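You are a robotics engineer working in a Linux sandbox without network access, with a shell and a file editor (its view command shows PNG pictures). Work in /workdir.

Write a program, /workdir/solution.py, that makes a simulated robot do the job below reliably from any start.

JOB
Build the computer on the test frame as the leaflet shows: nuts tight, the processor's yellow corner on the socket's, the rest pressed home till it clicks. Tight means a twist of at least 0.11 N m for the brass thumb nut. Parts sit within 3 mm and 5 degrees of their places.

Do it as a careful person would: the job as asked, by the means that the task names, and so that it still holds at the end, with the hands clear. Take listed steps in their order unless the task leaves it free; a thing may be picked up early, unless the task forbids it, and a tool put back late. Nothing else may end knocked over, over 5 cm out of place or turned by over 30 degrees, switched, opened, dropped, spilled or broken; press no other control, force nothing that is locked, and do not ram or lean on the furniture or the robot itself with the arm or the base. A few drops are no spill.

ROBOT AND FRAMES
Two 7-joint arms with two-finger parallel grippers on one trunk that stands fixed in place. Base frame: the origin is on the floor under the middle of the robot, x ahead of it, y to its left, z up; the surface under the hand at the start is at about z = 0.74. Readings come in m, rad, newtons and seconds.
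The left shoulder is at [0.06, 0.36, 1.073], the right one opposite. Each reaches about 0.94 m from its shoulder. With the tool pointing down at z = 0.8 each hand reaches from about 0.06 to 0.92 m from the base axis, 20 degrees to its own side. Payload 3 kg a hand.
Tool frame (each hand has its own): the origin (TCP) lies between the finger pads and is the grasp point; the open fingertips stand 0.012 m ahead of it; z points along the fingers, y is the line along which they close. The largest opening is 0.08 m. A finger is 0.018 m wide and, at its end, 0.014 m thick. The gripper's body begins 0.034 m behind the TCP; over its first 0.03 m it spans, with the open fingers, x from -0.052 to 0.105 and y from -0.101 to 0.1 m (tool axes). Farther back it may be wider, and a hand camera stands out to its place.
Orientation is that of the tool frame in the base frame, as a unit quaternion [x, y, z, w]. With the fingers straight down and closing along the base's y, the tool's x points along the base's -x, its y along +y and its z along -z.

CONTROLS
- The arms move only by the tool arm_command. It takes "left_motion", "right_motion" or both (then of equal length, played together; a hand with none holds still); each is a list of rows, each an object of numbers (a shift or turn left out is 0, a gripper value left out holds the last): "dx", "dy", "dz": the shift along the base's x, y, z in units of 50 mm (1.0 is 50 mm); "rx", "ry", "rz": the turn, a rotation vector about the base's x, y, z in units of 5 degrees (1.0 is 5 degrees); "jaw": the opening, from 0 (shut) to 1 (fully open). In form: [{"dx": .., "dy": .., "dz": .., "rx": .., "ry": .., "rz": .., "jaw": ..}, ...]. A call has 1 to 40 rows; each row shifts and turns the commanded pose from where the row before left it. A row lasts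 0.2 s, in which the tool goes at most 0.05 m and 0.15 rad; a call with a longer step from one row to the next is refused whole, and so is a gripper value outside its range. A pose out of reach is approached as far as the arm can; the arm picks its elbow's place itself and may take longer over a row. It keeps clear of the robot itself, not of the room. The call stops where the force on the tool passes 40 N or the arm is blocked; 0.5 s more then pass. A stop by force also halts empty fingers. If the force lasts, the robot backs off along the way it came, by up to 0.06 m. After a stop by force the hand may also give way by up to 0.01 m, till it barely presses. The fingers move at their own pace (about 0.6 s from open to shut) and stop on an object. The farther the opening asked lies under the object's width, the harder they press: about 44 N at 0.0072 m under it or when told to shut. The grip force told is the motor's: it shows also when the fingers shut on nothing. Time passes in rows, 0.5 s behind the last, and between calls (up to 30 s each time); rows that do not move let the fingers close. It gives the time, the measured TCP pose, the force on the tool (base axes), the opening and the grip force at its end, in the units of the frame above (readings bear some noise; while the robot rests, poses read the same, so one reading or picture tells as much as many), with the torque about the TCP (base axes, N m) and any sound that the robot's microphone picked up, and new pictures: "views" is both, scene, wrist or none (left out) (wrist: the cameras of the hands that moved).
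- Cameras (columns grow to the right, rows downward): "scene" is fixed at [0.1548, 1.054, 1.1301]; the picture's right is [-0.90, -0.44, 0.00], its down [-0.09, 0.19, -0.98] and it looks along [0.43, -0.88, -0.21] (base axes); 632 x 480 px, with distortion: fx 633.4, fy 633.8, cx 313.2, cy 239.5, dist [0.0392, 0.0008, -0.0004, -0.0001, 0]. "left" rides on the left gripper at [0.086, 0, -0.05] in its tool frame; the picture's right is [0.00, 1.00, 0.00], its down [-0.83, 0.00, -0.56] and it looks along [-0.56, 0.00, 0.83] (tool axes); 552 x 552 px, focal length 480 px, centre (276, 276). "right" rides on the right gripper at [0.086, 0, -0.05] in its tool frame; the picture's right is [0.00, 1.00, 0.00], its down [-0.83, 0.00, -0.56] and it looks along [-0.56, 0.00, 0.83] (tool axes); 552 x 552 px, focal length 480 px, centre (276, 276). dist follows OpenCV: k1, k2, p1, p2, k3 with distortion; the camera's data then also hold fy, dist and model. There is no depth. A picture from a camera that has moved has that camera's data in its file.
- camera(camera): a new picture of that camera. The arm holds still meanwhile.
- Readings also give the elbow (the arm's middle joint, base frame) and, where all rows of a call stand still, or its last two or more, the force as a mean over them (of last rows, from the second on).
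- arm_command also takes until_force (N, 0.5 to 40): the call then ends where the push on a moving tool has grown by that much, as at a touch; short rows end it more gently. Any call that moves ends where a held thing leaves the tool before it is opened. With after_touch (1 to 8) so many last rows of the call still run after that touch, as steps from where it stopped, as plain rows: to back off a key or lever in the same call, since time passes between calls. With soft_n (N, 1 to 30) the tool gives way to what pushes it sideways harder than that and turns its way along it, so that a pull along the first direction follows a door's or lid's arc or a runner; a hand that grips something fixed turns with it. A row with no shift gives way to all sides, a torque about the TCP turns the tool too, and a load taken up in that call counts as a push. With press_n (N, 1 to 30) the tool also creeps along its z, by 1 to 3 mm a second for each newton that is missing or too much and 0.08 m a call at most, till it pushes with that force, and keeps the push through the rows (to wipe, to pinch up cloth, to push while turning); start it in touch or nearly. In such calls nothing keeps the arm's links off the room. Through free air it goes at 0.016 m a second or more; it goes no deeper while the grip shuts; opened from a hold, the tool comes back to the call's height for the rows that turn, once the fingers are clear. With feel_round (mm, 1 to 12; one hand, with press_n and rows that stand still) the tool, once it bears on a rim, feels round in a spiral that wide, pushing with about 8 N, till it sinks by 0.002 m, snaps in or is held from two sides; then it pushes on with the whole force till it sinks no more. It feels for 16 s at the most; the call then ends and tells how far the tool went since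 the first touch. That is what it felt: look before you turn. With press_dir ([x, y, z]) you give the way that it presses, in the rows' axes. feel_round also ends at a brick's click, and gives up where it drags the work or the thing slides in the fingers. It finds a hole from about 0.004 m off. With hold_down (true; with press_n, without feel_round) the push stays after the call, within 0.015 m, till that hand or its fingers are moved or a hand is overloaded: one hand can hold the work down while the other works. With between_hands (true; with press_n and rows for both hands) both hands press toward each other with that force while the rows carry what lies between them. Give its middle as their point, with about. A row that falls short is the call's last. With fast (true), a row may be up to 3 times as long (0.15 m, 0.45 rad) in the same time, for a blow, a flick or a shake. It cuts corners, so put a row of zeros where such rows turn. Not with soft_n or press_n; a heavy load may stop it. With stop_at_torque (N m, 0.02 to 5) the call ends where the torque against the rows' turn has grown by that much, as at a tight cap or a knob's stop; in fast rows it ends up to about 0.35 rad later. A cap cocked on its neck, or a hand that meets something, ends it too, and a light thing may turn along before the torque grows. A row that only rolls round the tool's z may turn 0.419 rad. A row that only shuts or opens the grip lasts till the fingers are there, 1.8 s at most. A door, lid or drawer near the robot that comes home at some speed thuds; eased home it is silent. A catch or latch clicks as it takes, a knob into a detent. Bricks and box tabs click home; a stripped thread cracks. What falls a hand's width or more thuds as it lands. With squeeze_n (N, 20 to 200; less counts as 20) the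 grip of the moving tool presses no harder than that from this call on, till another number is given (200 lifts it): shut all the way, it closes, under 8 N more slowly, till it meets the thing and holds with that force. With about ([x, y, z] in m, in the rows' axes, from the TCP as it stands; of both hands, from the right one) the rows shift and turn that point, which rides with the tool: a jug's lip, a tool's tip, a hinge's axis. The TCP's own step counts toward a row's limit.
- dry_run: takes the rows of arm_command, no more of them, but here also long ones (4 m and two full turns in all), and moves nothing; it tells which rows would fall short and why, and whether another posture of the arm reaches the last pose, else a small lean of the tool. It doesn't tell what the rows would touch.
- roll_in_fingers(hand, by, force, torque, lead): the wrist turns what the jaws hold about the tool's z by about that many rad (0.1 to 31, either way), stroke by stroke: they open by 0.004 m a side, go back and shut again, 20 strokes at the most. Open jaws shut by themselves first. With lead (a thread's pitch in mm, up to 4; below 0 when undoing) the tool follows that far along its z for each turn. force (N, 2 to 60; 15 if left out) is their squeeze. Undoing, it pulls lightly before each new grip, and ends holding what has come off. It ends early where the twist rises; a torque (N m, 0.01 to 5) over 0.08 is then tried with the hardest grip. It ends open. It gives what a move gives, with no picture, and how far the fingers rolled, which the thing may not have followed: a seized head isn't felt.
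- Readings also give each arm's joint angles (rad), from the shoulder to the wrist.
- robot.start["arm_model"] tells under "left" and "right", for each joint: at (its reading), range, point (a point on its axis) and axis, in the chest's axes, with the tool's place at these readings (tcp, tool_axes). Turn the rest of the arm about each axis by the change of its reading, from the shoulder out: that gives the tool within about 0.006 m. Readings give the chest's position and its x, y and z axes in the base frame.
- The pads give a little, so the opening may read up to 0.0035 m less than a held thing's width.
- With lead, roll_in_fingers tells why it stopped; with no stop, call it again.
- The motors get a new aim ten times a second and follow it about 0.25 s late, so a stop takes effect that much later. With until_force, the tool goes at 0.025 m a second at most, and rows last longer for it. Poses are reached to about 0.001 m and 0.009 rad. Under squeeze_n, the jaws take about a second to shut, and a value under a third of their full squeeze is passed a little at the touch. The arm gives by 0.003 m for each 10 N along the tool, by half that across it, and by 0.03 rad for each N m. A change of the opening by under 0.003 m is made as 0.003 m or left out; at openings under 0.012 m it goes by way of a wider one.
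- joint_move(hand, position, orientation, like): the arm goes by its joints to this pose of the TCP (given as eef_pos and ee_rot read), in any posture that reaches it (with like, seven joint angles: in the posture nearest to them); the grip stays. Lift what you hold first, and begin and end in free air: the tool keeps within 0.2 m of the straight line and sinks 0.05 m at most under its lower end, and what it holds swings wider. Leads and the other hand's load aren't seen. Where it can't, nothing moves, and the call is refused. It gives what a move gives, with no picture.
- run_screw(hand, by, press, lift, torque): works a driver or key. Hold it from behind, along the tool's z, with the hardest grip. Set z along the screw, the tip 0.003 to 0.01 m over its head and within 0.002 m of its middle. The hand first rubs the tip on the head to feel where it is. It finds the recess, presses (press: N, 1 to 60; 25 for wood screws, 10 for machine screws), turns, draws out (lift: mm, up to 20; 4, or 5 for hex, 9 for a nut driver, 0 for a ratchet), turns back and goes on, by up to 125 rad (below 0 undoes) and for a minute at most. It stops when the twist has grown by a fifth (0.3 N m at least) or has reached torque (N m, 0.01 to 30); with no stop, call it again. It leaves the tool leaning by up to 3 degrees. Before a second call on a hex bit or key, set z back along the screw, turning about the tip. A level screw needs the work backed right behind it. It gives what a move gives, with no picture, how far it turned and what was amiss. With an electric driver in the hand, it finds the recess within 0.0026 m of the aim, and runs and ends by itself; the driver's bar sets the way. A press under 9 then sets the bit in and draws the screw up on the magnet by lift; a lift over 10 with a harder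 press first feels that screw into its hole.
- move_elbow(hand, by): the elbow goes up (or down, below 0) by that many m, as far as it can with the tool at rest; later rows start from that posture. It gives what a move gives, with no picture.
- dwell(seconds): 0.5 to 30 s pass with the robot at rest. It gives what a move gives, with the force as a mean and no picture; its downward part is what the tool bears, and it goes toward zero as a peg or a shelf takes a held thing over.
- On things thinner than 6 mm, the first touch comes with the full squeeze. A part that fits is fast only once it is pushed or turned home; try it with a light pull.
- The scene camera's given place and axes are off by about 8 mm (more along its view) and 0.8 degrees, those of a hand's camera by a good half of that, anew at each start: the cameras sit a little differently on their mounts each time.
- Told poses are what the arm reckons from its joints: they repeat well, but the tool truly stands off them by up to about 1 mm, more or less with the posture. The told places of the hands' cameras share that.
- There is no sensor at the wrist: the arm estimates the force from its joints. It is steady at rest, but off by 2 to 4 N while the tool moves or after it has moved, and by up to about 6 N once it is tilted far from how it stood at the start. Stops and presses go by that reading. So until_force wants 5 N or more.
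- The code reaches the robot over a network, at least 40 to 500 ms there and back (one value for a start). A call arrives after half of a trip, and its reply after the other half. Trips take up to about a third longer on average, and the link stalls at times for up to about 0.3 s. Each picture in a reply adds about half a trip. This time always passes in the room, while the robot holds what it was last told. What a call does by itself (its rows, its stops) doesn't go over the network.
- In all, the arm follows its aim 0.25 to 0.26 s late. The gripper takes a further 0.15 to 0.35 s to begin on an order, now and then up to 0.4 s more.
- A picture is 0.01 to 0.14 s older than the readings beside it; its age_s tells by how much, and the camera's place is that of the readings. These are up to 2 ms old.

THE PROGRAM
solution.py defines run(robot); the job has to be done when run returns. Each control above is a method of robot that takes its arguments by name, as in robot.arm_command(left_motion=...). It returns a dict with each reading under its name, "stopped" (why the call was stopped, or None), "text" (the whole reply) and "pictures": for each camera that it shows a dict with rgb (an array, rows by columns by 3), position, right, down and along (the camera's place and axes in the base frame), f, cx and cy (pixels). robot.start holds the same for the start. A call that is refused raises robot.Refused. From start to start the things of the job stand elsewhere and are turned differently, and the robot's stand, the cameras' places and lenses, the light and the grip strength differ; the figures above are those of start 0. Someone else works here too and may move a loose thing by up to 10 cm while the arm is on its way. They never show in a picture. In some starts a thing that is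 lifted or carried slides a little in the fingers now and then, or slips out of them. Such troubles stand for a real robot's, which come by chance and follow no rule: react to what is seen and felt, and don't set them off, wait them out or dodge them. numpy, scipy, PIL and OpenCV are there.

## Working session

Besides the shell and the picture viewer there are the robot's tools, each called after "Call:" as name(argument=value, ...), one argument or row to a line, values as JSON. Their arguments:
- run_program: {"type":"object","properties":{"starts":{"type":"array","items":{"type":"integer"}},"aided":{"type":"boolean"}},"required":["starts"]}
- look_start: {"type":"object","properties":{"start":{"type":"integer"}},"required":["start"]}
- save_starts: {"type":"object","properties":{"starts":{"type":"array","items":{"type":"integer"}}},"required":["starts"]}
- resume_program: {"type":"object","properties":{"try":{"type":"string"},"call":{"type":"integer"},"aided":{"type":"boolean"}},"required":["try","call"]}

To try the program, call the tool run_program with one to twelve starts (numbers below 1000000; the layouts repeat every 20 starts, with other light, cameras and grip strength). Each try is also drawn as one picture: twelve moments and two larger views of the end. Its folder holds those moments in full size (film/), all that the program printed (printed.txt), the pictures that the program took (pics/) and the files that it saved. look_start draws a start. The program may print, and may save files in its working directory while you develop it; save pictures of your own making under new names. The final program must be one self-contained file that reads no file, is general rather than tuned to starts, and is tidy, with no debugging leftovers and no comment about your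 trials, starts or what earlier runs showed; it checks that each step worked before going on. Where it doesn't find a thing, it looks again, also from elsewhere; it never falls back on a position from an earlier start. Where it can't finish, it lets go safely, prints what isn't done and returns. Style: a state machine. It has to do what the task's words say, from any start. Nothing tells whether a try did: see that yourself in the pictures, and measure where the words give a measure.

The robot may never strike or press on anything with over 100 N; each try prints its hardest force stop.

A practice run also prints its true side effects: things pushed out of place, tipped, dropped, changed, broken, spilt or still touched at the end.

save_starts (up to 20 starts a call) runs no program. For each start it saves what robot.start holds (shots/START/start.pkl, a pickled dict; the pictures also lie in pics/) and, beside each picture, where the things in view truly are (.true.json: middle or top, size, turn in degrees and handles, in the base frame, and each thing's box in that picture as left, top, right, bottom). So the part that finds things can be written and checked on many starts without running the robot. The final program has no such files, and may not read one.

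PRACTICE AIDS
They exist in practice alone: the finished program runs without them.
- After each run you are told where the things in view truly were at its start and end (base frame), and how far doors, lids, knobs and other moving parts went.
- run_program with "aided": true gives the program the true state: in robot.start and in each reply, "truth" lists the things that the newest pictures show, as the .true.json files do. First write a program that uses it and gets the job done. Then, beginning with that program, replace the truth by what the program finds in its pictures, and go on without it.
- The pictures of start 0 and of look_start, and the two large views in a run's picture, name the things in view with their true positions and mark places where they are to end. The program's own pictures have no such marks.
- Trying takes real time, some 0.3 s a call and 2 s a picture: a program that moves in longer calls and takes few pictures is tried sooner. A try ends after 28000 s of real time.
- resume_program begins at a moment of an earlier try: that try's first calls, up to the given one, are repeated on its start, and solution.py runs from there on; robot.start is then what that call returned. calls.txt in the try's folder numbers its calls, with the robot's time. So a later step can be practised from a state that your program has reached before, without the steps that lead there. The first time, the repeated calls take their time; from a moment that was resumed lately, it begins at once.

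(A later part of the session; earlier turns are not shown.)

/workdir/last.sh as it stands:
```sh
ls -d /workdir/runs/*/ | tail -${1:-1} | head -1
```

```bash
cd /workdir; cat lg.sh tr.sh; ./lg.sh runs/036_start60 230 | grep -v 'settled\|detect\|calibrated' | cut -c1-330 | head -230
```

```text
#!/bin/bash
# the log without the robot calls, save for remarkable ones
d=$1; [ -d "$d" ] || d=$(ls -d /workdir/runs/$(printf %03d $((10#${1:-0})))_* 2>/dev/null); [ -d "$d" ] || d=$(/workdir/last.sh)
grep -E '^[^#]|stopped|heard|reach|REFUSED|feel' $d/log.txt | sed -E 's/ T \[[^]]*\]//' | cut -c1-${2:-230}
#!/bin/bash
# troubles of a batch, with the lines before them
for d in /workdir/runs/$(printf %03d $1)_start${2:-*}; do echo "##### $d"; /workdir/lg.sh $d ${W:-190} | grep -v "settled\|follow\|detect\|elbow\|move by" | grep -B${3:-3} "TROUBLE\|Traceback\|REFUSED\|passed its limit\|set_aside\|^END" | grep -v '^--'; done
BEGIN 00:37:36
== survey:mainboard try 0 real 0 call 0
== choose:mainboard try 0 real 47 call 18
== find:mainboard try 0 real 47 call 18
== pick:mainboard try 0 real 53 call 20
== find:mainboard try 0 real 102 call 40
    follow thumb nut 1v 0.23 @ 753.86 329.17 746.99 / -109.51 -0.03 -0.01 d -8.39 0.85 2.99 / -0.02 0.01 2.98 0.0s
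== pick:mainboard try 0 real 107 call 42
    measure_base test frame 2v 0.41/0.41 @ 692.69 -6.49 740.61 / -89.58 -0.08 0.08 d 2.12 2.65 0.61 / -0.07 -0.08 0.22 0.3s
    examine mainboard 1v 0.51 @ 623.11 232.02 756.44 / -87.96 0.00 -0.07 d -0.48 0.18 0.48 / 0.01 0.06 -0.03 0.7s
    examine mainboard 2v 0.49/0.48 @ 623.03 232.38 756.48 / -88.01 -0.04 -0.05 d -0.08 0.36 0.04 / -0.05 -0.02 -0.05 0.2s
    examine mainboard 2v 0.49/0.47 @ 623.01 232.41 756.52 / -88.03 -0.06 -0.01 d -0.02 0.03 0.04 / -0.02 -0.03 -0.01 0.2s
    grip -0.09 -0.13 -0.74 / -0.33 -0.10 0.03 399
    plan mainboard 0.32 left hold -73.30 0.00 29.00 / 90.00 0.00 0.00 open 36.0 yaw 2 | none | 0.37 left hold -73.30 0.00 29.00 / 90.00 0.00 0.00 open 36.0 yaw 0
== insert:mainboard try 0 real 134 call 57
!! TROUBLE insert TEST DROP
== recover:mainboard try 1 real 139 call 59
== find:mainboard try 1 real 139 call 59
    track_down mainboard 3v 0.18/0.15 @ 666.75 76.96 769.41 / -92.02 0.24 -0.06 d 0.23 -0.16 -0.41 / 0.24 0.05 0.03 0.2s
    track_down mainboard 3v 0.19/0.16 @ 664.05 74.94 773.03 / -91.92 0.68 -0.17 d 0.14 0.07 -1.51 / 0.69 0.14 0.13 0.2s
    track_down mainboard 3v 0.15/0.13 @ 649.84 77.58 780.85 / -94.02 0.14 -29.81 d 0.15 -0.10 -0.18 / 0.12 -0.20 0.07 0.2s
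    track_down mainboard 3v 0.16/0.15 @ 664.90 79.28 791.26 / -94.17 0.30 -30.05 d -0.01 -0.16 -0.15 / 0.30 0.03 -0.08 0.2s
    track_down mainboard 3v 0.15/0.14 @ 648.20 78.34 765.24 / -91.86 0.37 0.19 d -0.01 0.12 -1.87 / 0.36 -0.20 0.19 0.2s
    track_down mainboard 3v 0.16/0.14 @ 681.07 75.36 767.70 / -89.66 0.75 -0.45 d -0.51 -0.21 2.04 / 0.74 0.45 0.34 0.2s
    track_down mainboard 3v 0.12/0.11 @ 645.97 80.99 787.19 / -100.26 0.11 -29.97 d -0.00 -0.13 0.01 / 0.10 -0.04 -0.03 0.2s
    track_down mainboard 3v 0.13/0.12 @ 668.26 71.56 788.39 / -83.77 0.05 -29.89 d 0.16 0.01 -0.07 / 0.06 -0.11 0.09 0.2s
    track_down mainboard 3v 0.12/0.11 @ 658.36 77.25 777.48 / -102.28 -0.11 0.00 d -0.20 -0.30 2.93 / -0.11 0.02 -0.00 0.2s
    track_down mainboard 3v 0.15/0.13 @ 667.41 77.91 779.10 / -92.05 30.10 -0.04 d 0.43 0.29 -3.67 / 0.10 0.03 0.01 0.2s
    track_down mainboard 3v 0.14/0.12 @ 664.59 81.22 785.89 / -100.19 0.10 -29.86 d 0.14 -0.03 -0.02 / 0.07 -0.16 0.04 0.2s
    track_down mainboard 3v 0.14/0.12 @ 669.45 77.66 778.38 / -93.99 30.09 0.06 d -0.11 -0.01 0.30 / 0.09 -0.06 0.07 0.2s
    track_down mainboard 3v 0.12/0.12 @ 652.00 82.79 762.86 / -96.12 0.08 0.19 d 0.27 0.37 -4.07 / 0.06 -0.20 0.01 0.2s
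    track_down mainboard 3v 0.12/0.11 @ 684.96 77.19 786.86 / -88.07 0.11 -29.95 d 0.15 0.04 -0.12 / 0.11 -0.04 -0.12 0.2s
    track_down mainboard 3v 0.10/0.09 @ 655.60 76.38 806.54 / -94.14 -0.15 29.80 d 0.23 0.02 0.03 / -0.14 0.21 -0.05 0.2s
    track_down mainboard 3v 0.12/0.11 @ 673.23 79.25 803.53 / -90.06 0.12 -29.86 d 0.15 -0.21 -0.15 / 0.12 -0.14 -0.06 0.2s
    track_down mainboard 3v 0.10/0.08 @ 644.61 78.06 823.21 / -96.10 0.02 -29.93 d 0.01 0.04 0.03 / 0.01 -0.07 0.03 0.2s
    track_down mainboard 3v 0.10/0.10 @ 663.46 81.31 820.47 / -98.15 -0.08 -29.99 d 0.06 -0.06 -0.04 / -0.08 0.00 0.03 0.2s
    track_down mainboard 3v 0.12/0.11 @ 655.39 71.22 752.65 / -83.79 -0.35 -29.96 d 0.63 0.56 -6.04 / -0.34 -0.08 0.07 0.1s
    track_down mainboard 3v 0.11/0.10 @ 687.74 75.93 788.07 / -100.08 -30.17 -0.28 d -0.06 -0.04 0.34 / -0.13 0.27 0.01 0.2s
    track_down mainboard 3v 0.11/0.11 @ 660.13 106.08 821.06 / -94.05 0.03 -30.10 d -0.12 -0.05 0.10 / 0.04 0.09 0.04 0.2s
    track_down mainboard 3v 0.11/0.10 @ 655.13 99.69 775.81 / -94.13 -30.04 0.12 d 0.38 1.15 -5.91 / -0.05 -0.10 0.02 0.3s
    track_down mainboard 3v 0.11/0.10 @ 635.44 79.70 788.45 / -98.10 30.07 0.06 d -0.01 -0.08 -0.03 / 0.06 -0.06 0.05 0.2s
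    track_down mainboard 3v 0.10/0.09 @ 649.44 52.10 760.98 / 90.05 0.03 -0.08 d -0.07 0.01 -0.10 / -0.03 -0.08 0.05 0.2s
    track_down mainboard 3v 0.10/0.10 @ 658.80 66.49 814.10 / -94.03 0.07 30.06 d 0.06 0.02 -0.01 / 0.06 -0.07 0.06 0.2s
    track_down mainboard 3v 0.10/0.09 @ 638.21 83.02 784.01 / -98.26 -0.03 30.15 d 0.09 0.03 0.00 / -0.05 -0.15 -0.08 0.2s
    track_down mainboard 3v 0.11/0.09 @ 635.94 80.53 785.35 / -94.09 29.85 -0.00 d 0.03 0.45 -6.19 / -0.15 0.01 -0.00 0.2s
    track_down mainboard 3v 0.11/0.10 @ 663.44 100.10 782.52 / -92.11 -29.94 -0.03 d 0.07 0.07 -0.09 / 0.06 0.02 -0.08 0.2s
    track_down mainboard 3v 0.11/0.10 @ 659.00 70.17 808.40 / -81.81 0.10 -29.95 d 0.92 0.44 -5.97 / 0.11 -0.04 0.01 0.2s
    track_down mainboard 3v 0.13/0.13 @ 666.86 47.68 753.13 / -88.15 29.61 -0.23 d 0.55 -0.38 -4.10 / -0.40 0.19 -0.08 0.1s
    track_down mainboard 3v 0.10/0.09 @ 644.14 74.71 810.75 / -94.07 29.96 0.07 d 0.18 0.05 -3.31 / -0.04 -0.05 -0.01 0.3s
    track_down mainboard 3v 0.10/0.09 @ 646.86 98.83 757.31 / -112.45 0.06 29.90 d 0.02 0.08 -0.12 / 0.09 0.07 0.05 0.2s
    track_down mainboard 3v 0.10/0.10 @ 644.34 93.59 772.24 / -110.36 -29.84 0.04 d 0.00 0.06 0.00 / 0.14 -0.09 0.12 0.4s
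    track_down mainboard 3v 0.12/0.11 @ 693.52 77.20 788.27 / -87.91 30.23 0.03 d -0.61 -0.21 2.00 / 0.23 -0.01 0.03 0.3s
    track_down mainboard 3v 0.11/0.10 @ 688.82 75.39 766.48 / -100.34 29.91 -0.19 d -0.12 -0.00 0.07 / -0.06 0.18 -0.02 0.2s
    track_down mainboard 3v 0.09/0.09 @ 674.53 97.98 814.84 / -79.87 -0.19 30.09 d -0.09 0.04 -0.01 / -0.17 -0.12 -0.10 0.2s
    track_down mainboard 3v 0.23/0.22 @ 665.94 76.57 768.93 / -91.51 3.64 -5.77 d -1.39 0.42 0.17 / 1.99 4.96 0.30 0.3s
    track_down mainboard 3v 0.21/0.20 @ 662.89 76.40 770.18 / -92.01 6.37 -8.73 d -1.65 1.51 -2.26 / 4.91 7.44 0.11 0.3s
    track_down mainboard 3v 0.23/0.20 @ 677.03 75.23 769.84 / -89.73 1.84 -13.85 d -3.60 -0.28 1.55 / -0.01 12.46 -0.15 0.3s
    track_down mainboard 3v 0.18/0.17 @ 651.00 77.26 783.93 / -93.61 2.51 -23.97 d 0.83 -0.24 3.28 / 1.55 -5.50 0.01 0.4s
    track_down mainboard 3v 0.16/0.15 @ 648.25 78.18 765.45 / -91.46 1.33 0.81 d 0.04 0.01 -0.06 / 0.09 -0.10 0.04 0.5s
    track_down mainboard 3v 0.14/0.13 @ 673.71 79.19 803.07 / -90.41 0.33 -29.46 d 0.10 -0.01 -0.11 / 0.07 -0.13 -0.11 0.7s
    track_down mainboard 3v 0.13/0.12 @ 683.89 76.52 782.38 / -87.95 -3.82 -41.20 d -1.13 -0.65 -4.36 / -4.42 11.14 -0.09 0.6s
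    track_down mainboard 3v 0.10/0.09 @ 649.44 52.08 760.62 / 90.25 0.24 -0.24 d -0.03 -0.03 -0.11 / -0.11 -0.20 0.05 0.2s
    track_down mainboard 3v 0.13/0.11 @ 651.15 102.11 776.11 / -87.29 -18.09 -16.20 d -3.77 2.61 0.32 / 12.04 15.03 0.05 0.3s
    track_down mainboard 3v 0.11/0.11 @ 659.27 70.22 808.19 / -81.77 0.39 -29.94 d 0.02 0.03 0.02 / 0.08 0.02 0.02 0.5s
    track_down mainboard 3v 0.10/0.10 @ 646.93 98.94 757.18 / -112.47 -0.05 29.78 d 0.02 0.04 -0.04 / -0.00 0.05 0.00 0.2s
    track_down mainboard 3v 0.11/0.10 @ 659.96 108.96 818.75 / -94.30 8.69 -33.10 d 0.03 2.93 -2.48 / 8.93 2.17 -0.00 0.5s
    track_down mainboard 3v 0.27/0.23 @ 666.26 76.28 769.08 / -90.82 3.76 -6.09 d 0.01 -0.05 0.19 / 0.10 0.12 0.11 0.2s
    track_down mainboard 3v 0.26/0.23 @ 677.85 75.19 768.04 / -89.94 1.50 -13.16 d 0.30 -0.02 -0.70 / -0.17 -0.19 -0.09 0.2s
    track_down mainboard 3v 0.16/0.13 @ 646.44 77.22 771.22 / -91.28 2.17 -4.57 d -1.78 -0.75 5.68 / 0.37 5.48 0.15 0.2s
    track_down mainboard 3v 0.14/0.13 @ 674.35 79.14 802.31 / -90.55 0.44 -29.22 d 0.17 -0.02 -0.24 / -0.02 -0.05 -0.01 0.2s
    track_down mainboard 3v 0.15/0.12 @ 650.02 100.86 775.34 / -84.82 -24.09 -22.26 d -1.17 -1.23 -0.69 / -6.49 5.23 0.08 0.2s
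    track_down mainboard 3v 0.10/0.09 @ 649.39 52.09 760.43 / 90.39 0.24 -0.57 d -0.05 -0.03 -0.01 / -0.05 -0.18 0.02 0.2s
    track 3 [[668.  75. 785.] t7 0.29] [[682.  75. 783.] t13 0.26] [[647.  76. 787.] t6 0.16] [[682.  79. 816.] t29 0.11] [[655. 107. 789.] t32 0.11] [[649.  52. 776.] t1 0.10] 29s [([0.668, 0.075, 0.785], 9)]
    track_down mainboard 6v 0.18/0.16 @ 667.96 78.37 762.44 / -92.00 0.37 -0.31 d -0.02 -0.11 -0.00 / 0.38 0.29 0.04 0.4s
    track_down mainboard 6v 0.15/0.14 @ 663.75 73.27 764.81 / -90.08 0.11 -30.06 d 0.88 0.42 -5.87 / 0.11 0.06 -0.08 0.3s
    track_down mainboard 6v 0.14/0.14 @ 670.55 75.70 763.89 / -81.89 0.06 0.11 d 0.08 0.00 -0.04 / 0.07 -0.10 -0.08 0.4s
    track_down mainboard 6v 0.12/0.10 @ 651.70 81.00 763.99 / -96.11 0.28 -0.09 d 0.16 0.54 -5.93 / 0.29 0.06 0.02 0.4s
    track_down mainboard 6v 0.15/0.13 @ 684.83 78.97 772.61 / -94.11 0.23 -29.87 d 0.13 0.01 -0.12 / 0.22 -0.15 -0.02 0.4s
    track_down mainboard 6v 0.14/0.11 @ 668.46 103.46 757.80 / -91.96 0.10 -0.28 d -0.03 -0.08 -0.19 / 0.11 0.28 0.08 0.4s
    track_down mainboard 6v 0.12/0.09 @ 651.63 80.69 777.79 / -96.15 29.85 0.05 d 0.03 -0.00 -0.14 / -0.15 -0.03 -0.04 0.3s
    track_down mainboard 6v 0.13/0.10 @ 685.54 81.07 781.93 / -104.27 0.17 -29.99 d -0.45 -0.15 1.85 / 0.16 -0.05 0.05 0.3s
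    track_down mainboard 6v 0.12/0.11 @ 666.63 83.53 787.14 / -104.33 0.06 -29.97 d 0.05 0.03 0.02 / 0.05 -0.04 -0.01 0.4s
    track_down mainboard 6v 0.11/0.10 @ 664.03 100.59 780.17 / -94.12 -30.03 -0.02 d 0.16 -0.01 0.12 / -0.03 0.02 -0.04 0.4s
    track_down mainboard 6v 0.12/0.10 @ 696.15 76.59 765.85 / -83.89 0.08 -30.02 d 1.65 0.49 -5.72 / 0.08 0.03 -0.03 0.3s
    track_down mainboard 6v 0.11/0.10 @ 687.33 99.94 769.16 / -85.93 -30.04 -0.05 d 0.52 0.53 -2.49 / -0.04 0.04 -0.04 0.4s
    track_down mainboard 6v 0.11/0.08 @ 668.00 65.80 795.85 / -79.70 -0.09 -30.03 d -0.24 -0.03 1.38 / -0.09 0.01 0.08 0.4s
    track_down mainboard 6v 0.12/0.10 @ 664.82 80.02 773.86 / -100.15 -30.08 -0.09 d 0.16 -0.05 0.10 / -0.07 0.09 0.03 0.4s
    track_down mainboard 6v 0.11/0.10 @ 660.54 79.76 766.03 / -96.05 0.03 29.84 d 0.29 0.53 -6.00 / 0.04 0.16 0.08 0.4s
    track_down mainboard 6v 0.12/0.11 @ 655.01 81.92 753.63 / 92.03 -0.10 0.09 d -0.00 -0.11 0.12 / 0.10 0.10 -0.02 0.4s
    track_down mainboard 6v 0.12/0.11 @ 675.04 74.28 785.53 / -96.12 29.99 -0.02 d 0.01 -0.02 -0.04 / -0.01 0.02 0.02 0.5s
    track_down mainboard 6v 0.10/0.08 @ 653.61 65.83 795.50 / -110.41 0.03 29.92 d 0.02 -0.05 1.12 / 0.06 0.06 0.04 0.4s
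    track_down mainboard 6v 0.10/0.09 @ 677.98 61.83 766.35 / 79.73 -29.92 0.08 d 0.91 -0.22 -5.87 / -0.07 0.08 -0.00 0.4s
    track_down mainboard 6v 0.10/0.09 @ 677.68 78.16 784.05 / -96.04 0.08 30.02 d 0.25 0.19 -1.53 / 0.07 -0.03 0.09 0.4s
    track_down mainboard 6v 0.10/0.09 @ 633.33 83.40 782.47 / -96.20 29.97 -0.02 d -0.03 -0.03 0.02 / -0.02 0.02 -0.06 0.3s
    track_down mainboard 6v 0.14/0.12 @ 669.98 75.83 770.60 / -81.75 0.15 29.82 d 0.09 -0.03 0.03 / 0.12 0.20 0.06 0.3s
    track_down mainboard 6v 0.09/0.08 @ 641.55 81.77 777.95 / -98.21 0.04 29.98 d 0.03 -0.01 -0.08 / 0.04 0.02 -0.03 0.4s
    track_down mainboard 6v 0.12/0.11 @ 671.38 74.32 769.18 / -89.95 -29.85 0.02 d 0.83 0.66 -6.04 / 0.15 -0.02 0.06 0.4s
    track_down mainboard 6v 0.11/0.09 @ 667.37 83.22 773.85 / 98.23 30.00 0.09 d -0.06 0.01 0.03 / -0.01 0.08 0.00 0.4s
    track_down mainboard 6v 0.10/0.08 @ 688.55 76.35 778.61 / 91.99 30.10 0.02 d 0.05 -0.03 0.06 / -0.10 0.02 -0.07 0.4s
    track_down mainboard 6v 0.10/0.08 @ 694.72 77.88 765.58 / -100.34 -30.10 0.28 d 1.20 0.67 -5.85 / -0.14 -0.22 0.02 0.4s
    track_down mainboard 6v 0.08/0.07 @ 680.70 64.41 772.16 / 81.75 29.98 -0.17 d 0.12 -0.02 -0.23 / 0.00 -0.15 0.02 0.4s
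    track_down mainboard 6v 0.13/0.11 @ 672.38 85.16 749.72 / 85.83 0.50 -0.12 d -0.17 -0.29 2.09 / -0.51 -0.08 -0.08 0.3s
    track_down mainboard 6v 0.11/0.08 @ 685.94 111.78 780.56 / 88.04 0.03 29.89 d 0.05 0.04 -0.03 / -0.04 -0.11 0.09 0.3s
    track_down mainboard 6v 0.31/0.25 @ 666.05 75.82 770.99 / -90.26 3.15 -6.86 d -0.29 -0.11 1.49 / -0.21 0.42 0.24 0.4s
    track_down mainboard 6v 0.25/0.18 @ 678.07 75.23 767.37 / -90.03 1.38 -12.98 d 0.09 0.02 -0.17 / -0.10 -0.11 -0.04 0.4s
    track_down mainboard 6v 0.16/0.14 @ 645.96 76.56 771.07 / -90.99 3.20 -4.76 d -0.14 -0.06 0.14 / 0.20 0.01 0.07 0.5s
    track_down mainboard 6v 0.43/0.40 @ 665.29 75.28 772.28 / -89.70 3.10 -7.71 d -0.23 -0.07 0.24 / 0.18 0.05 0.10 0.7s
    track_down mainboard 6v 0.27/0.23 @ 678.78 75.32 769.47 / -89.90 2.67 -9.54 d 0.64 0.06 2.17 / 1.31 -3.38 0.00 1.0s
    track_down mainboard 6v 0.22/0.16 @ 666.02 77.46 769.10 / -91.48 2.10 -5.54 d -1.82 -0.57 5.99 / 0.44 4.33 0.28 1.0s
    track_down mainboard 6v 0.17/0.14 @ 645.35 76.37 771.76 / -90.73 3.76 -4.84 d -0.20 -0.04 0.18 / 0.15 -0.03 0.06 0.7s
    track_down mainboard 6v 0.20/0.17 @ 666.85 75.01 768.48 / -89.15 6.87 -14.62 d 2.77 1.41 3.93 / 6.65 -15.25 -0.01 0.8s
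    track_down mainboard 6v 0.15/0.14 @ 667.18 102.15 763.72 / -91.86 0.07 -3.12 d -1.36 -1.22 5.65 / -0.07 2.56 -0.00 0.8s
    track_down mainboard 6v 0.15/0.13 @ 685.14 78.90 772.13 / -94.14 0.68 -29.53 d 0.03 0.03 -0.03 / 0.10 -0.05 0.02 0.8s
    track_down mainboard 6v 0.16/0.14 @ 667.68 78.54 769.67 / -82.98 13.11 -6.74 d -3.12 2.90 5.88 / 11.92 8.51 0.01 0.7s
    track_down mainboard 6v 0.13/0.11 @ 685.49 81.08 781.82 / -104.03 0.53 -30.11 d 0.03 -0.02 -0.02 / 0.08 -0.03 0.06 0.8s
    track_down mainboard 6v 0.12/0.10 @ 687.32 99.77 769.99 / -86.22 -30.32 0.24 d 0.02 -0.02 0.17 / -0.07 -0.07 -0.04 0.8s
    track_down mainboard 6v 0.13/0.11 @ 698.98 77.57 764.27 / -83.72 3.82 -19.11 d 2.38 1.10 -1.34 / 4.57 -10.25 -0.15 0.7s
    track_down mainboard 6v 0.13/0.10 @ 652.48 78.67 769.98 / -96.16 -4.94 4.15 d 0.91 -2.23 5.84 / -6.12 -3.78 0.02 0.7s
    track_down mainboard 6v 0.43/0.39 @ 665.26 75.29 772.32 / -89.67 3.12 -7.71 d -0.05 -0.02 -0.04 / -0.01 0.04 -0.01 0.6s
    track_down mainboard 6v 0.26/0.22 @ 666.30 76.52 769.97 / -90.83 2.88 -6.02 d 0.01 -0.29 1.01 / 0.15 0.15 0.15 0.6s
    track_down mainboard 6v 0.29/0.24 @ 667.15 75.06 771.06 / -88.98 5.46 -8.90 d 0.47 -0.15 2.59 / -0.61 -5.18 -0.23 0.5s
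    track_down mainboard 6v 0.31/0.27 @ 679.53 75.35 769.87 / -89.83 2.96 -8.50 d 0.30 0.01 0.12 / 0.22 -0.39 0.02 0.6s
    track_down mainboard 6v 0.20/0.16 @ 644.25 75.59 774.10 / -90.31 2.91 -7.03 d -0.85 -0.61 2.09 / -1.06 2.17 0.40 0.4s
    track_down mainboard 6v 0.16/0.12 @ 665.34 76.35 770.96 / -84.66 5.30 -15.77 d -2.33 -2.26 1.31 / -8.13 8.05 -0.14 0.4s
    track 6 [[669.  74. 787.] t9 0.56] [[646.  74. 791.] t8 0.24] [[682.  75. 785.] t9 0.22] 44s [([0.668, 0.075, 0.785], 9)]
== pick:mainboard try 1 real 251 call 76
    measure_base test frame 2v 0.57/0.56 @ 691.31 -5.52 740.56 / -89.69 0.00 -0.05 d -1.57 1.03 -0.05 / 0.00 0.05 0.02 0.4s
    examine mainboard 1v 0.56 @ 667.47 76.37 771.82 / -89.79 2.91 -8.31 d 0.36 1.15 0.20 / -0.04 -0.07 -0.10 0.9s
    examine mainboard 2v 0.56/0.55 @ 667.43 75.94 771.93 / -89.73 2.85 -8.29 d -0.04 -0.43 0.10 / -0.06 -0.02 0.06 0.3s
    examine mainboard 2v 0.57/0.55 @ 667.34 75.92 771.96 / -89.73 2.81 -8.26 d -0.09 -0.02 0.03 / -0.04 -0.03 0.00 0.2s
    grip -0.10 0.11 0.21 / -0.19 -0.02 -0.31 398
#90 t=242 l arm_ motion=6 | 671.3 148.1 824.0 ypr -179.7 -8.3 -2.5 F [-0.7, 0.1, -1.2] w 0.0/25 stopped in row 6 (left hand): the held thing left the tool; the commanded pose is now the measured one
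!! TROUBLE pick the left hand was stopped on its way
== recover:mainboard try 2 real 293 call 90
== find:mainboard try 2 real 293 call 90
    track_down mainboard 3v 0.18/0.16 @ 668.87 79.83 761.25 / -91.98 0.11 0.01 d -0.05 -0.02 0.33 / 0.11 -0.01 0.06 0.5s
    track_down mainboard 3v 0.21/0.16 @ 666.02 76.89 769.70 / -91.81 0.58 -0.10 d 0.28 -0.28 -0.39 / 0.59 0.08 0.24 0.6s
    track_down mainboard 3v 0.18/0.15 @ 664.48 75.19 763.30 / -93.92 0.09 -30.10 d -0.18 -0.01 0.05 / 0.10 0.09 0.17 0.5s
    track_down mainboard 3v 0.14/0.14 @ 649.56 76.74 774.14 / -94.01 0.25 0.22 d 0.40 -0.07 -0.44 / 0.23 -0.24 0.09 0.6s
    track_down mainboard 3v 0.14/0.12 @ 645.61 79.98 779.38 / -98.01 -0.07 -29.94 d 0.12 0.25 -0.15 / -0.07 -0.05 0.17 0.5s
    track_down mainboard 3v 0.15/0.14 @ 652.73 78.81 772.62 / -85.85 0.59 -0.05 d 0.06 0.02 -0.31 / 0.58 0.10 0.06 0.6s
    track_down mainboard 3v 0.13/0.11 @ 650.31 80.54 777.47 / -89.98 0.26 -0.13 d -0.10 -0.08 -0.28 / 0.26 0.13 0.02 0.6s
    track_down mainboard 3v 0.12/0.11 @ 643.62 84.93 797.66 / -100.14 0.24 -30.05 d 0.03 0.06 0.06 / 0.25 0.00 0.09 0.6s
    track_down mainboard 3v 0.14/0.13 @ 667.32 101.00 757.88 / -92.00 0.24 -0.09 d 0.40 0.30 -1.90 / 0.24 0.08 0.04 0.6s
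    track_down mainboard 3v 0.14/0.12 @ 661.74 76.40 786.35 / -91.98 30.01 0.04 d -0.21 0.02 2.19 / 0.01 -0.04 0.04 0.6s
    track_down mainboard 3v 0.14/0.11 @ 681.42 80.26 784.69 / -94.21 -0.09 -30.05 d 0.06 -0.06 -0.02 / -0.08 0.05 -0.12 0.3s
    track_down mainboard 3v 0.14/0.12 @ 661.70 82.59 793.21 / -95.99 -0.02 -29.99 d 0.01 0.13 -0.05 / -0.03 -0.01 0.14 0.3s
    track_down mainboard 3v 0.17/0.16 @ 676.51 75.36 765.81 / -88.15 -0.07 0.13 d 0.91 0.40 -6.22 / -0.06 -0.13 -0.20 0.3s
    track_down mainboard 3v 0.13/0.12 @ 650.39 70.64 789.31 / -81.80 0.11 -29.84 d 0.30 0.08 -2.15 / 0.14 -0.14 0.01 0.2s
    track_down mainboard 3v 0.12/0.10 @ 632.66 81.33 798.35 / -91.98 0.27 -0.03 d 0.06 -0.05 -0.27 / 0.27 0.02 0.06 0.2s
    track_down mainboard 3v 0.15/0.13 @ 679.63 75.77 750.30 / -81.87 0.00 -0.04 d -0.72 -0.32 3.88 / -0.00 0.04 -0.05 0.2s
    track_down mainboard 3v 0.12/0.11 @ 654.32 86.47 747.62 / -96.13 0.10 0.19 d 0.06 0.02 0.05 / 0.08 -0.20 0.00 0.2s
    track_down mainboard 3v 0.12/0.11 @ 667.71 107.24 757.72 / -92.19 -30.15 0.11 d 0.84 1.13 -5.97 / -0.15 -0.09 -0.09 0.2s
    track_down mainboard 3v 0.13/0.12 @ 690.99 80.90 766.50 / -90.02 -0.36 -29.87 d -0.01 -0.08 -0.15 / -0.36 -0.13 -0.02 0.2s
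    track_down mainboard 3v 0.10/0.09 @ 654.80 80.59 784.22 / -98.04 0.08 29.85 d -0.03 0.00 0.06 / 0.10 0.14 0.14 0.2s
    track_down mainboard 3v 0.10/0.09 @ 644.69 75.97 826.17 / -94.04 29.94 0.11 d 0.04 0.08 0.14 / -0.07 -0.09 -0.01 0.2s
    track_down mainboard 3v 0.11/0.09 @ 656.27 101.09 778.91 / -94.03 -30.00 -0.15 d 0.20 0.63 -2.82 / 0.01 0.13 -0.01 0.3s
    track_down mainboard 3v 0.12/0.11 @ 650.63 79.54 782.61 / -91.75 -0.03 29.97 d 0.04 0.04 0.11 / -0.03 0.03 0.29 0.3s
    track_down mainboard 3v 0.11/0.10 @ 637.93 84.69 764.02 / -100.21 0.23 0.00 d 0.01 0.00 0.03 / 0.22 -0.04 0.01 0.3s
    track_down mainboard 3v 0.11/0.11 @ 688.21 71.58 782.14 / -83.93 0.05 -29.86 d 0.00 0.14 0.26 / 0.07 -0.14 -0.07 0.3s
    track_down mainboard 3v 0.10/0.08 @ 638.97 63.75 807.97 / -81.78 30.11 0.09 d 0.02 -0.04 -6.02 / 0.12 -0.06 -0.00 0.5s
    track_down mainboard 3v 0.12/0.11 @ 679.01 76.05 791.78 / -98.18 29.97 0.04 d -0.01 0.04 -0.02 / -0.03 -0.03 -0.02 0.3s
    track_down mainboard 3v 0.11/0.11 @ 656.64 72.07 808.55 / -83.96 -0.13 -30.14 d 0.63 0.47 -5.76 / -0.14 0.12 -0.09 0.3s
    track_down mainboard 3v 0.10/0.09 @ 668.63 80.75 814.80 / -98.18 -0.01 -30.08 d -0.08 -0.05 0.13 / 0.00 0.08 -0.00 0.2s
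    track_down mainboard 3v 0.14/0.12 @ 680.00 73.19 787.42 / -87.89 30.05 0.12 d 0.05 0.02 0.03 / 0.05 -0.10 0.00 0.2s
    track_down mainboard 3v 0.12/0.10 @ 651.39 83.48 750.34 / 90.07 0.12 0.11 d 0.01 0.03 -0.23 / -0.12 0.11 0.07 0.2s
    track_down mainboard 3v 0.14/0.13 @ 667.12 50.12 760.98 / -87.93 29.96 -0.14 d -0.33 0.01 2.27 / -0.04 0.12 0.09 0.1s
    track_down mainboard 3v 0.12/0.11 @ 670.50 94.55 760.49 / 167.87 0.35 29.97 d 0.07 -0.02 -0.11 / -0.05 -0.35 0.14 0.2s
    track_down mainboard 3v 0.11/0.10 @ 634.15 82.00 783.97 / -96.11 30.04 0.08 d 0.10 0.30 -4.51 / 0.03 -0.08 -0.01 0.2s
    track_down mainboard 3v 0.11/0.09 @ 672.77 68.94 820.61 / 81.69 29.97 -0.17 d -1.24 -0.56 6.01 / 0.01 -0.15 -0.04 0.2s
    track_down mainboard 3v 0.09/0.07 @ 653.84 61.56 806.43 / -108.47 0.08 30.13 d -0.07 0.05 -0.06 / 0.03 -0.15 -0.06 0.2s
    track_down mainboard 3v 0.23/0.20 @ 665.26 77.13 769.68 / -91.40 3.05 -5.69 d -1.32 0.57 0.19 / 1.72 5.13 0.23 0.3s
    track_down mainboard 3v 0.23/0.20 @ 666.55 78.79 768.00 / -91.76 0.99 -5.89 d -2.30 -0.69 6.04 / 0.44 5.40 0.16 0.3s
    track_down mainboard 3v 0.18/0.17 @ 664.50 75.14 763.21 / -93.66 0.74 -30.17 d -0.12 0.01 -0.00 / 0.17 0.10 0.09 0.4s
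    track_down mainboard 3v 0.21/0.18 @ 671.75 76.39 770.05 / -88.88 3.45 -11.90 d -4.43 0.74 4.51 / 3.31 12.49 -0.05 0.3s
    track_down mainboard 3v 0.14/0.11 @ 643.62 84.73 798.01 / -99.85 0.75 -30.12 d -0.04 -0.11 0.16 / 0.12 0.02 0.11 0.5s
    track_down mainboard 3v 0.13/0.10 @ 632.96 81.29 797.67 / -91.84 0.51 0.16 d 0.06 0.02 -0.17 / 0.03 -0.08 0.04 0.3s
    track_down mainboard 3v 0.14/0.12 @ 693.03 78.17 764.72 / -90.82 -9.99 -22.60 d 1.72 -2.27 -1.42 / -9.27 -6.80 0.04 0.3s
    track_down mainboard 3v 0.15/0.13 @ 650.50 79.80 783.10 / -91.32 -0.85 30.54 d -0.09 0.12 0.15 / -0.32 -0.30 0.07 0.3s
    track_down mainboard 3v 0.16/0.13 @ 658.78 84.38 747.56 / -97.05 -5.78 16.28 d 4.30 -2.10 0.00 / -7.53 -15.00 -0.04 0.3s
    track_down mainboard 3v 0.13/0.10 @ 642.25 79.94 767.14 / -101.53 -11.05 17.08 d 4.17 -4.66 3.39 / -14.76 -14.41 0.18 0.3s
    track_down mainboard 3v 0.13/0.11 @ 653.28 104.14 773.03 / -86.78 -20.85 -17.17 d -3.12 3.04 -5.92 / 9.06 15.04 0.00 0.4s
    track_down mainboard 3v 0.11/0.07 @ 654.39 71.54 804.04 / -83.79 -1.97 -44.39 d -2.31 -0.55 -4.35 / -3.17 13.88 -0.06 0.5s
    track_down mainboard 3v 0.31/0.28 @ 665.51 76.83 770.07 / -90.60 3.26 -6.68 d -0.08 -0.08 0.45 / 0.08 0.29 0.24 0.3s
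    track_down mainboard 3v 0.25/0.22 @ 671.38 76.59 770.33 / -89.31 3.08 -11.10 d -0.15 0.06 0.07 / 0.03 -0.14 -0.21 0.3s
    track_down mainboard 3v 0.14/0.11 @ 643.85 84.51 797.75 / -99.63 0.99 -29.91 d 0.08 -0.04 -0.11 / -0.01 -0.09 0.05 0.4s
    track_down mainboard 3v 0.17/0.14 @ 659.17 84.17 746.98 / -97.06 -5.79 16.43 d 0.09 -0.06 -0.18 / -0.02 -0.08 0.00 0.4s
    track_down mainboard 3v 0.15/0.13 @ 693.11 78.46 762.04 / -90.52 -7.51 -24.36 d -0.05 0.49 -1.87 / 1.93 1.55 -0.02 0.4s
    track_down mainboard 3v 0.13/0.10 @ 633.07 81.34 797.47 / -91.81 0.56 0.21 d -0.01 0.02 -0.04 / 0.00 -0.04 0.02 0.5s
    track 3 [[667.  76. 787.] t8 0.35] [[674.  76. 785.] t11 0.25] [[652.  83. 811.] t30 0.14] [[655.  86. 762.] t17 0.13] [[699.  80. 776.] t25 0.13] [[633.  81. 813.] t1 0.12] 50s [([0.668, 0.076, 0.785], 9)]
    track_down mainboard 6v 0.18/0.14 @ 665.98 79.14 764.31 / -92.01 0.23 -0.17 d 0.02 -0.11 -0.20 / 0.23 0.16 0.04 0.8s
    track_down mainboard 6v 0.14/0.12 @ 661.86 74.27 765.44 / -89.88 0.20 -29.77 d 0.84 0.53 -5.80 / 0.20 -0.23 0.11 0.5s
    track_down mainboard 6v 0.13/0.12 @ 671.07 76.46 766.00 / -81.86 -0.05 -0.07 d -0.02 -0.02 0.03 / -0.06 0.06 -0.04 0.5s
    track_down mainboard 6v 0.14/0.11 @ 680.91 79.02 781.79 / -94.13 0.22 -29.94 d 0.11 -0.09 -0.24 / 0.21 -0.07 -0.04 0.7s
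    track_down mainboard 6v 0.12/0.10 @ 656.02 81.66 777.18 / -94.06 29.88 -0.08 d 0.06 0.07 -1.36 / -0.12 0.08 0.07 0.6s
    track_down mainboard 6v 0.12/0.11 @ 649.79 81.61 767.34 / -96.11 -0.01 -0.02 d -0.03 -0.03 -0.18 / -0.01 0.02 0.03 0.6s
    track_down mainboard 6v 0.14/0.12 @ 666.49 106.80 760.06 / -91.97 -0.07 -0.63 d 0.03 -0.07 0.04 / -0.05 0.63 0.07 0.9s
    track_down mainboard 6v 0.12/0.11 @ 664.59 84.35 787.98 / -104.26 -0.01 -30.15 d -0.16 -0.06 0.29 / 0.03 0.15 0.06 0.4s
    track_down mainboard 6v 0.11/0.10 @ 661.92 100.74 783.48 / -98.17 -30.00 -0.04 d -0.33 -1.08 4.32 / 0.00 0.03 -0.00 0.4s
    track_down mainboard 6v 0.11/0.09 @ 655.37 80.22 770.97 / -96.15 -0.11 30.04 d 0.08 -0.04 -0.11 / -0.11 -0.03 -0.02 0.4s
    track_down mainboard 6v 0.12/0.09 @ 694.18 77.47 766.41 / -83.91 0.04 -30.02 d 1.55 0.48 -5.72 / 0.04 0.03 -0.05 0.3s
    track_down mainboard 6v 0.11/0.09 @ 653.12 82.89 754.19 / 87.92 -0.13 0.03 d -0.03 -0.00 0.11 / 0.13 0.03 -0.04 0.6s
    track_down mainboard 6v 0.09/0.07 @ 651.79 66.69 796.44 / -110.38 0.04 30.11 d 0.04 -0.05 -0.01 / -0.00 -0.11 0.07 0.4s
    track_down mainboard 6v 0.10/0.09 @ 688.06 100.21 772.43 / -86.01 -29.94 0.06 d -0.04 -0.06 0.14 / 0.06 -0.05 -0.07 0.4s
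    track_down mainboard 6v 0.14/0.13 @ 667.89 76.62 773.92 / -81.82 0.14 29.99 d 0.10 0.07 -0.19 / 0.14 0.03 -0.00 0.4s
    track_down mainboard 6v 0.11/0.08 @ 669.51 66.88 793.68 / -79.68 -0.19 -30.01 d -0.02 0.08 0.10 / -0.19 -0.02 0.10 0.4s
    track_down mainboard 6v 0.13/0.12 @ 666.07 74.83 772.68 / -92.04 -29.96 -0.03 d 0.09 -0.02 -0.10 / 0.05 0.02 -0.01 0.4s
    track_down mainboard 6v 0.12/0.11 @ 650.02 72.32 777.86 / -81.94 29.87 -0.10 d -0.21 -0.11 3.88 / -0.14 0.07 -0.07 0.4s
    track_down mainboard 6v 0.12/0.11 @ 673.14 75.23 786.17 / -98.17 30.07 -0.01 d -0.04 0.01 0.04 / 0.07 -0.00 0.02 0.4s
    track_down mainboard 6v 0.12/0.10 @ 676.37 78.20 786.15 / -87.93 29.88 0.24 d 0.12 0.03 -0.04 / -0.11 -0.21 -0.09 0.4s
    track_down mainboard 6v 0.11/0.09 @ 634.79 78.14 787.45 / -94.08 30.02 0.05 d 0.05 0.02 -0.01 / 0.01 -0.04 -0.01 0.4s
    track_down mainboard 6v 0.13/0.10 @ 670.12 83.00 752.66 / 85.94 0.35 0.20 d -0.00 -0.03 0.02 / -0.33 0.22 0.03 0.4s
    track_down mainboard 6v 0.09/0.08 @ 640.77 99.07 790.76 / -98.17 -30.15 -0.04 d 0.05 1.33 -5.81 / -0.14 0.06 -0.01 0.4s
    track_down mainboard 6v 0.10/0.08 @ 670.86 63.82 800.96 / 81.84 -30.04 -0.01 d -0.01 0.02 0.01 / 0.04 -0.01 0.02 0.4s
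    track_down mainboard 6v 0.12/0.10 @ 665.57 84.04 774.60 / 98.21 30.10 0.16 d -0.02 -0.05 0.22 / -0.11 0.12 -0.05 0.4s
    track_down mainboard 6v 0.10/0.09 @ 664.91 83.22 771.14 / 94.10 0.02 -30.09 d 0.06 0.02 -0.03 / -0.01 -0.09 0.00 0.3s
    track_down mainboard 6v 0.09/0.07 @ 675.79 71.88 803.75 / 89.96 0.02 29.93 d 0.80 0.19 -3.02 / -0.02 -0.07 -0.04 0.4s
    track_down mainboard 6v 0.10/0.09 @ 660.16 95.21 765.45 / -175.86 0.03 29.95 d 0.53 1.15 -6.12 / 0.05 -0.03 0.05 0.3s
    track_down mainboard 6v 0.11/0.08 @ 683.58 111.99 783.76 / 87.93 0.07 29.84 d 0.24 0.07 -0.22 / -0.08 -0.15 -0.02 0.3s
    track_down mainboard 6v 0.08/0.07 @ 653.49 107.47 771.39 / 91.95 -29.92 -0.07 d 0.08 0.01 -0.07 / -0.08 -0.07 -0.13 0.3s
    track_down mainboard 6v 0.37/0.33 @ 664.82 76.27 771.85 / -90.10 2.89 -7.72 d -0.44 -0.27 0.92 / -0.07 0.29 0.22 0.4s
    track_down mainboard 6v 0.24/0.21 @ 671.39 76.51 770.03 / -89.68 2.59 -10.94 d 0.13 -0.04 0.00 / -0.15 0.09 -0.09 0.6s
    track_down mainboard 6v 0.13/0.10 @ 644.04 84.32 797.35 / -99.53 1.19 -29.72 d 0.05 0.00 -0.09 / -0.02 -0.07 -0.01 0.4s
    track_down mainboard 6v 0.16/0.12 @ 659.40 84.06 746.82 / -97.01 -5.79 16.33 d 0.04 -0.02 0.02 / -0.08 0.05 -0.00 0.3s
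    track_down mainboard 6v 0.42/0.37 @ 664.61 76.26 772.35 / -89.92 3.13 -7.81 d -0.19 0.01 0.11 / 0.09 -0.11 0.03 0.7s
    track_down mainboard 6v 0.32/0.30 @ 670.08 76.18 770.40 / -90.15 2.30 -10.41 d -0.53 -0.11 0.20 / -0.03 -0.17 -0.19 0.9s
    track_down mainboard 6v 0.22/0.17 @ 664.44 78.28 768.74 / -91.66 1.51 -5.57 d -1.65 -0.42 4.37 / 0.13 4.31 0.23 0.9s
    track_down mainboard 6v 0.20/0.17 @ 665.25 76.21 769.13 / -88.67 7.18 -14.15 d 3.09 1.52 3.86 / 7.13 -15.07 0.09 0.7s
    track_down mainboard 6v 0.14/0.10 @ 644.20 84.14 796.99 / -99.49 1.35 -29.60 d 0.05 -0.01 -0.12 / -0.03 -0.05 -0.02 1.2s
    track_down mainboard 6v 0.15/0.12 @ 681.35 78.77 780.78 / -94.34 0.92 -29.66 d 0.15 -0.08 -0.24 / 0.17 -0.12 -0.04 0.9s
```

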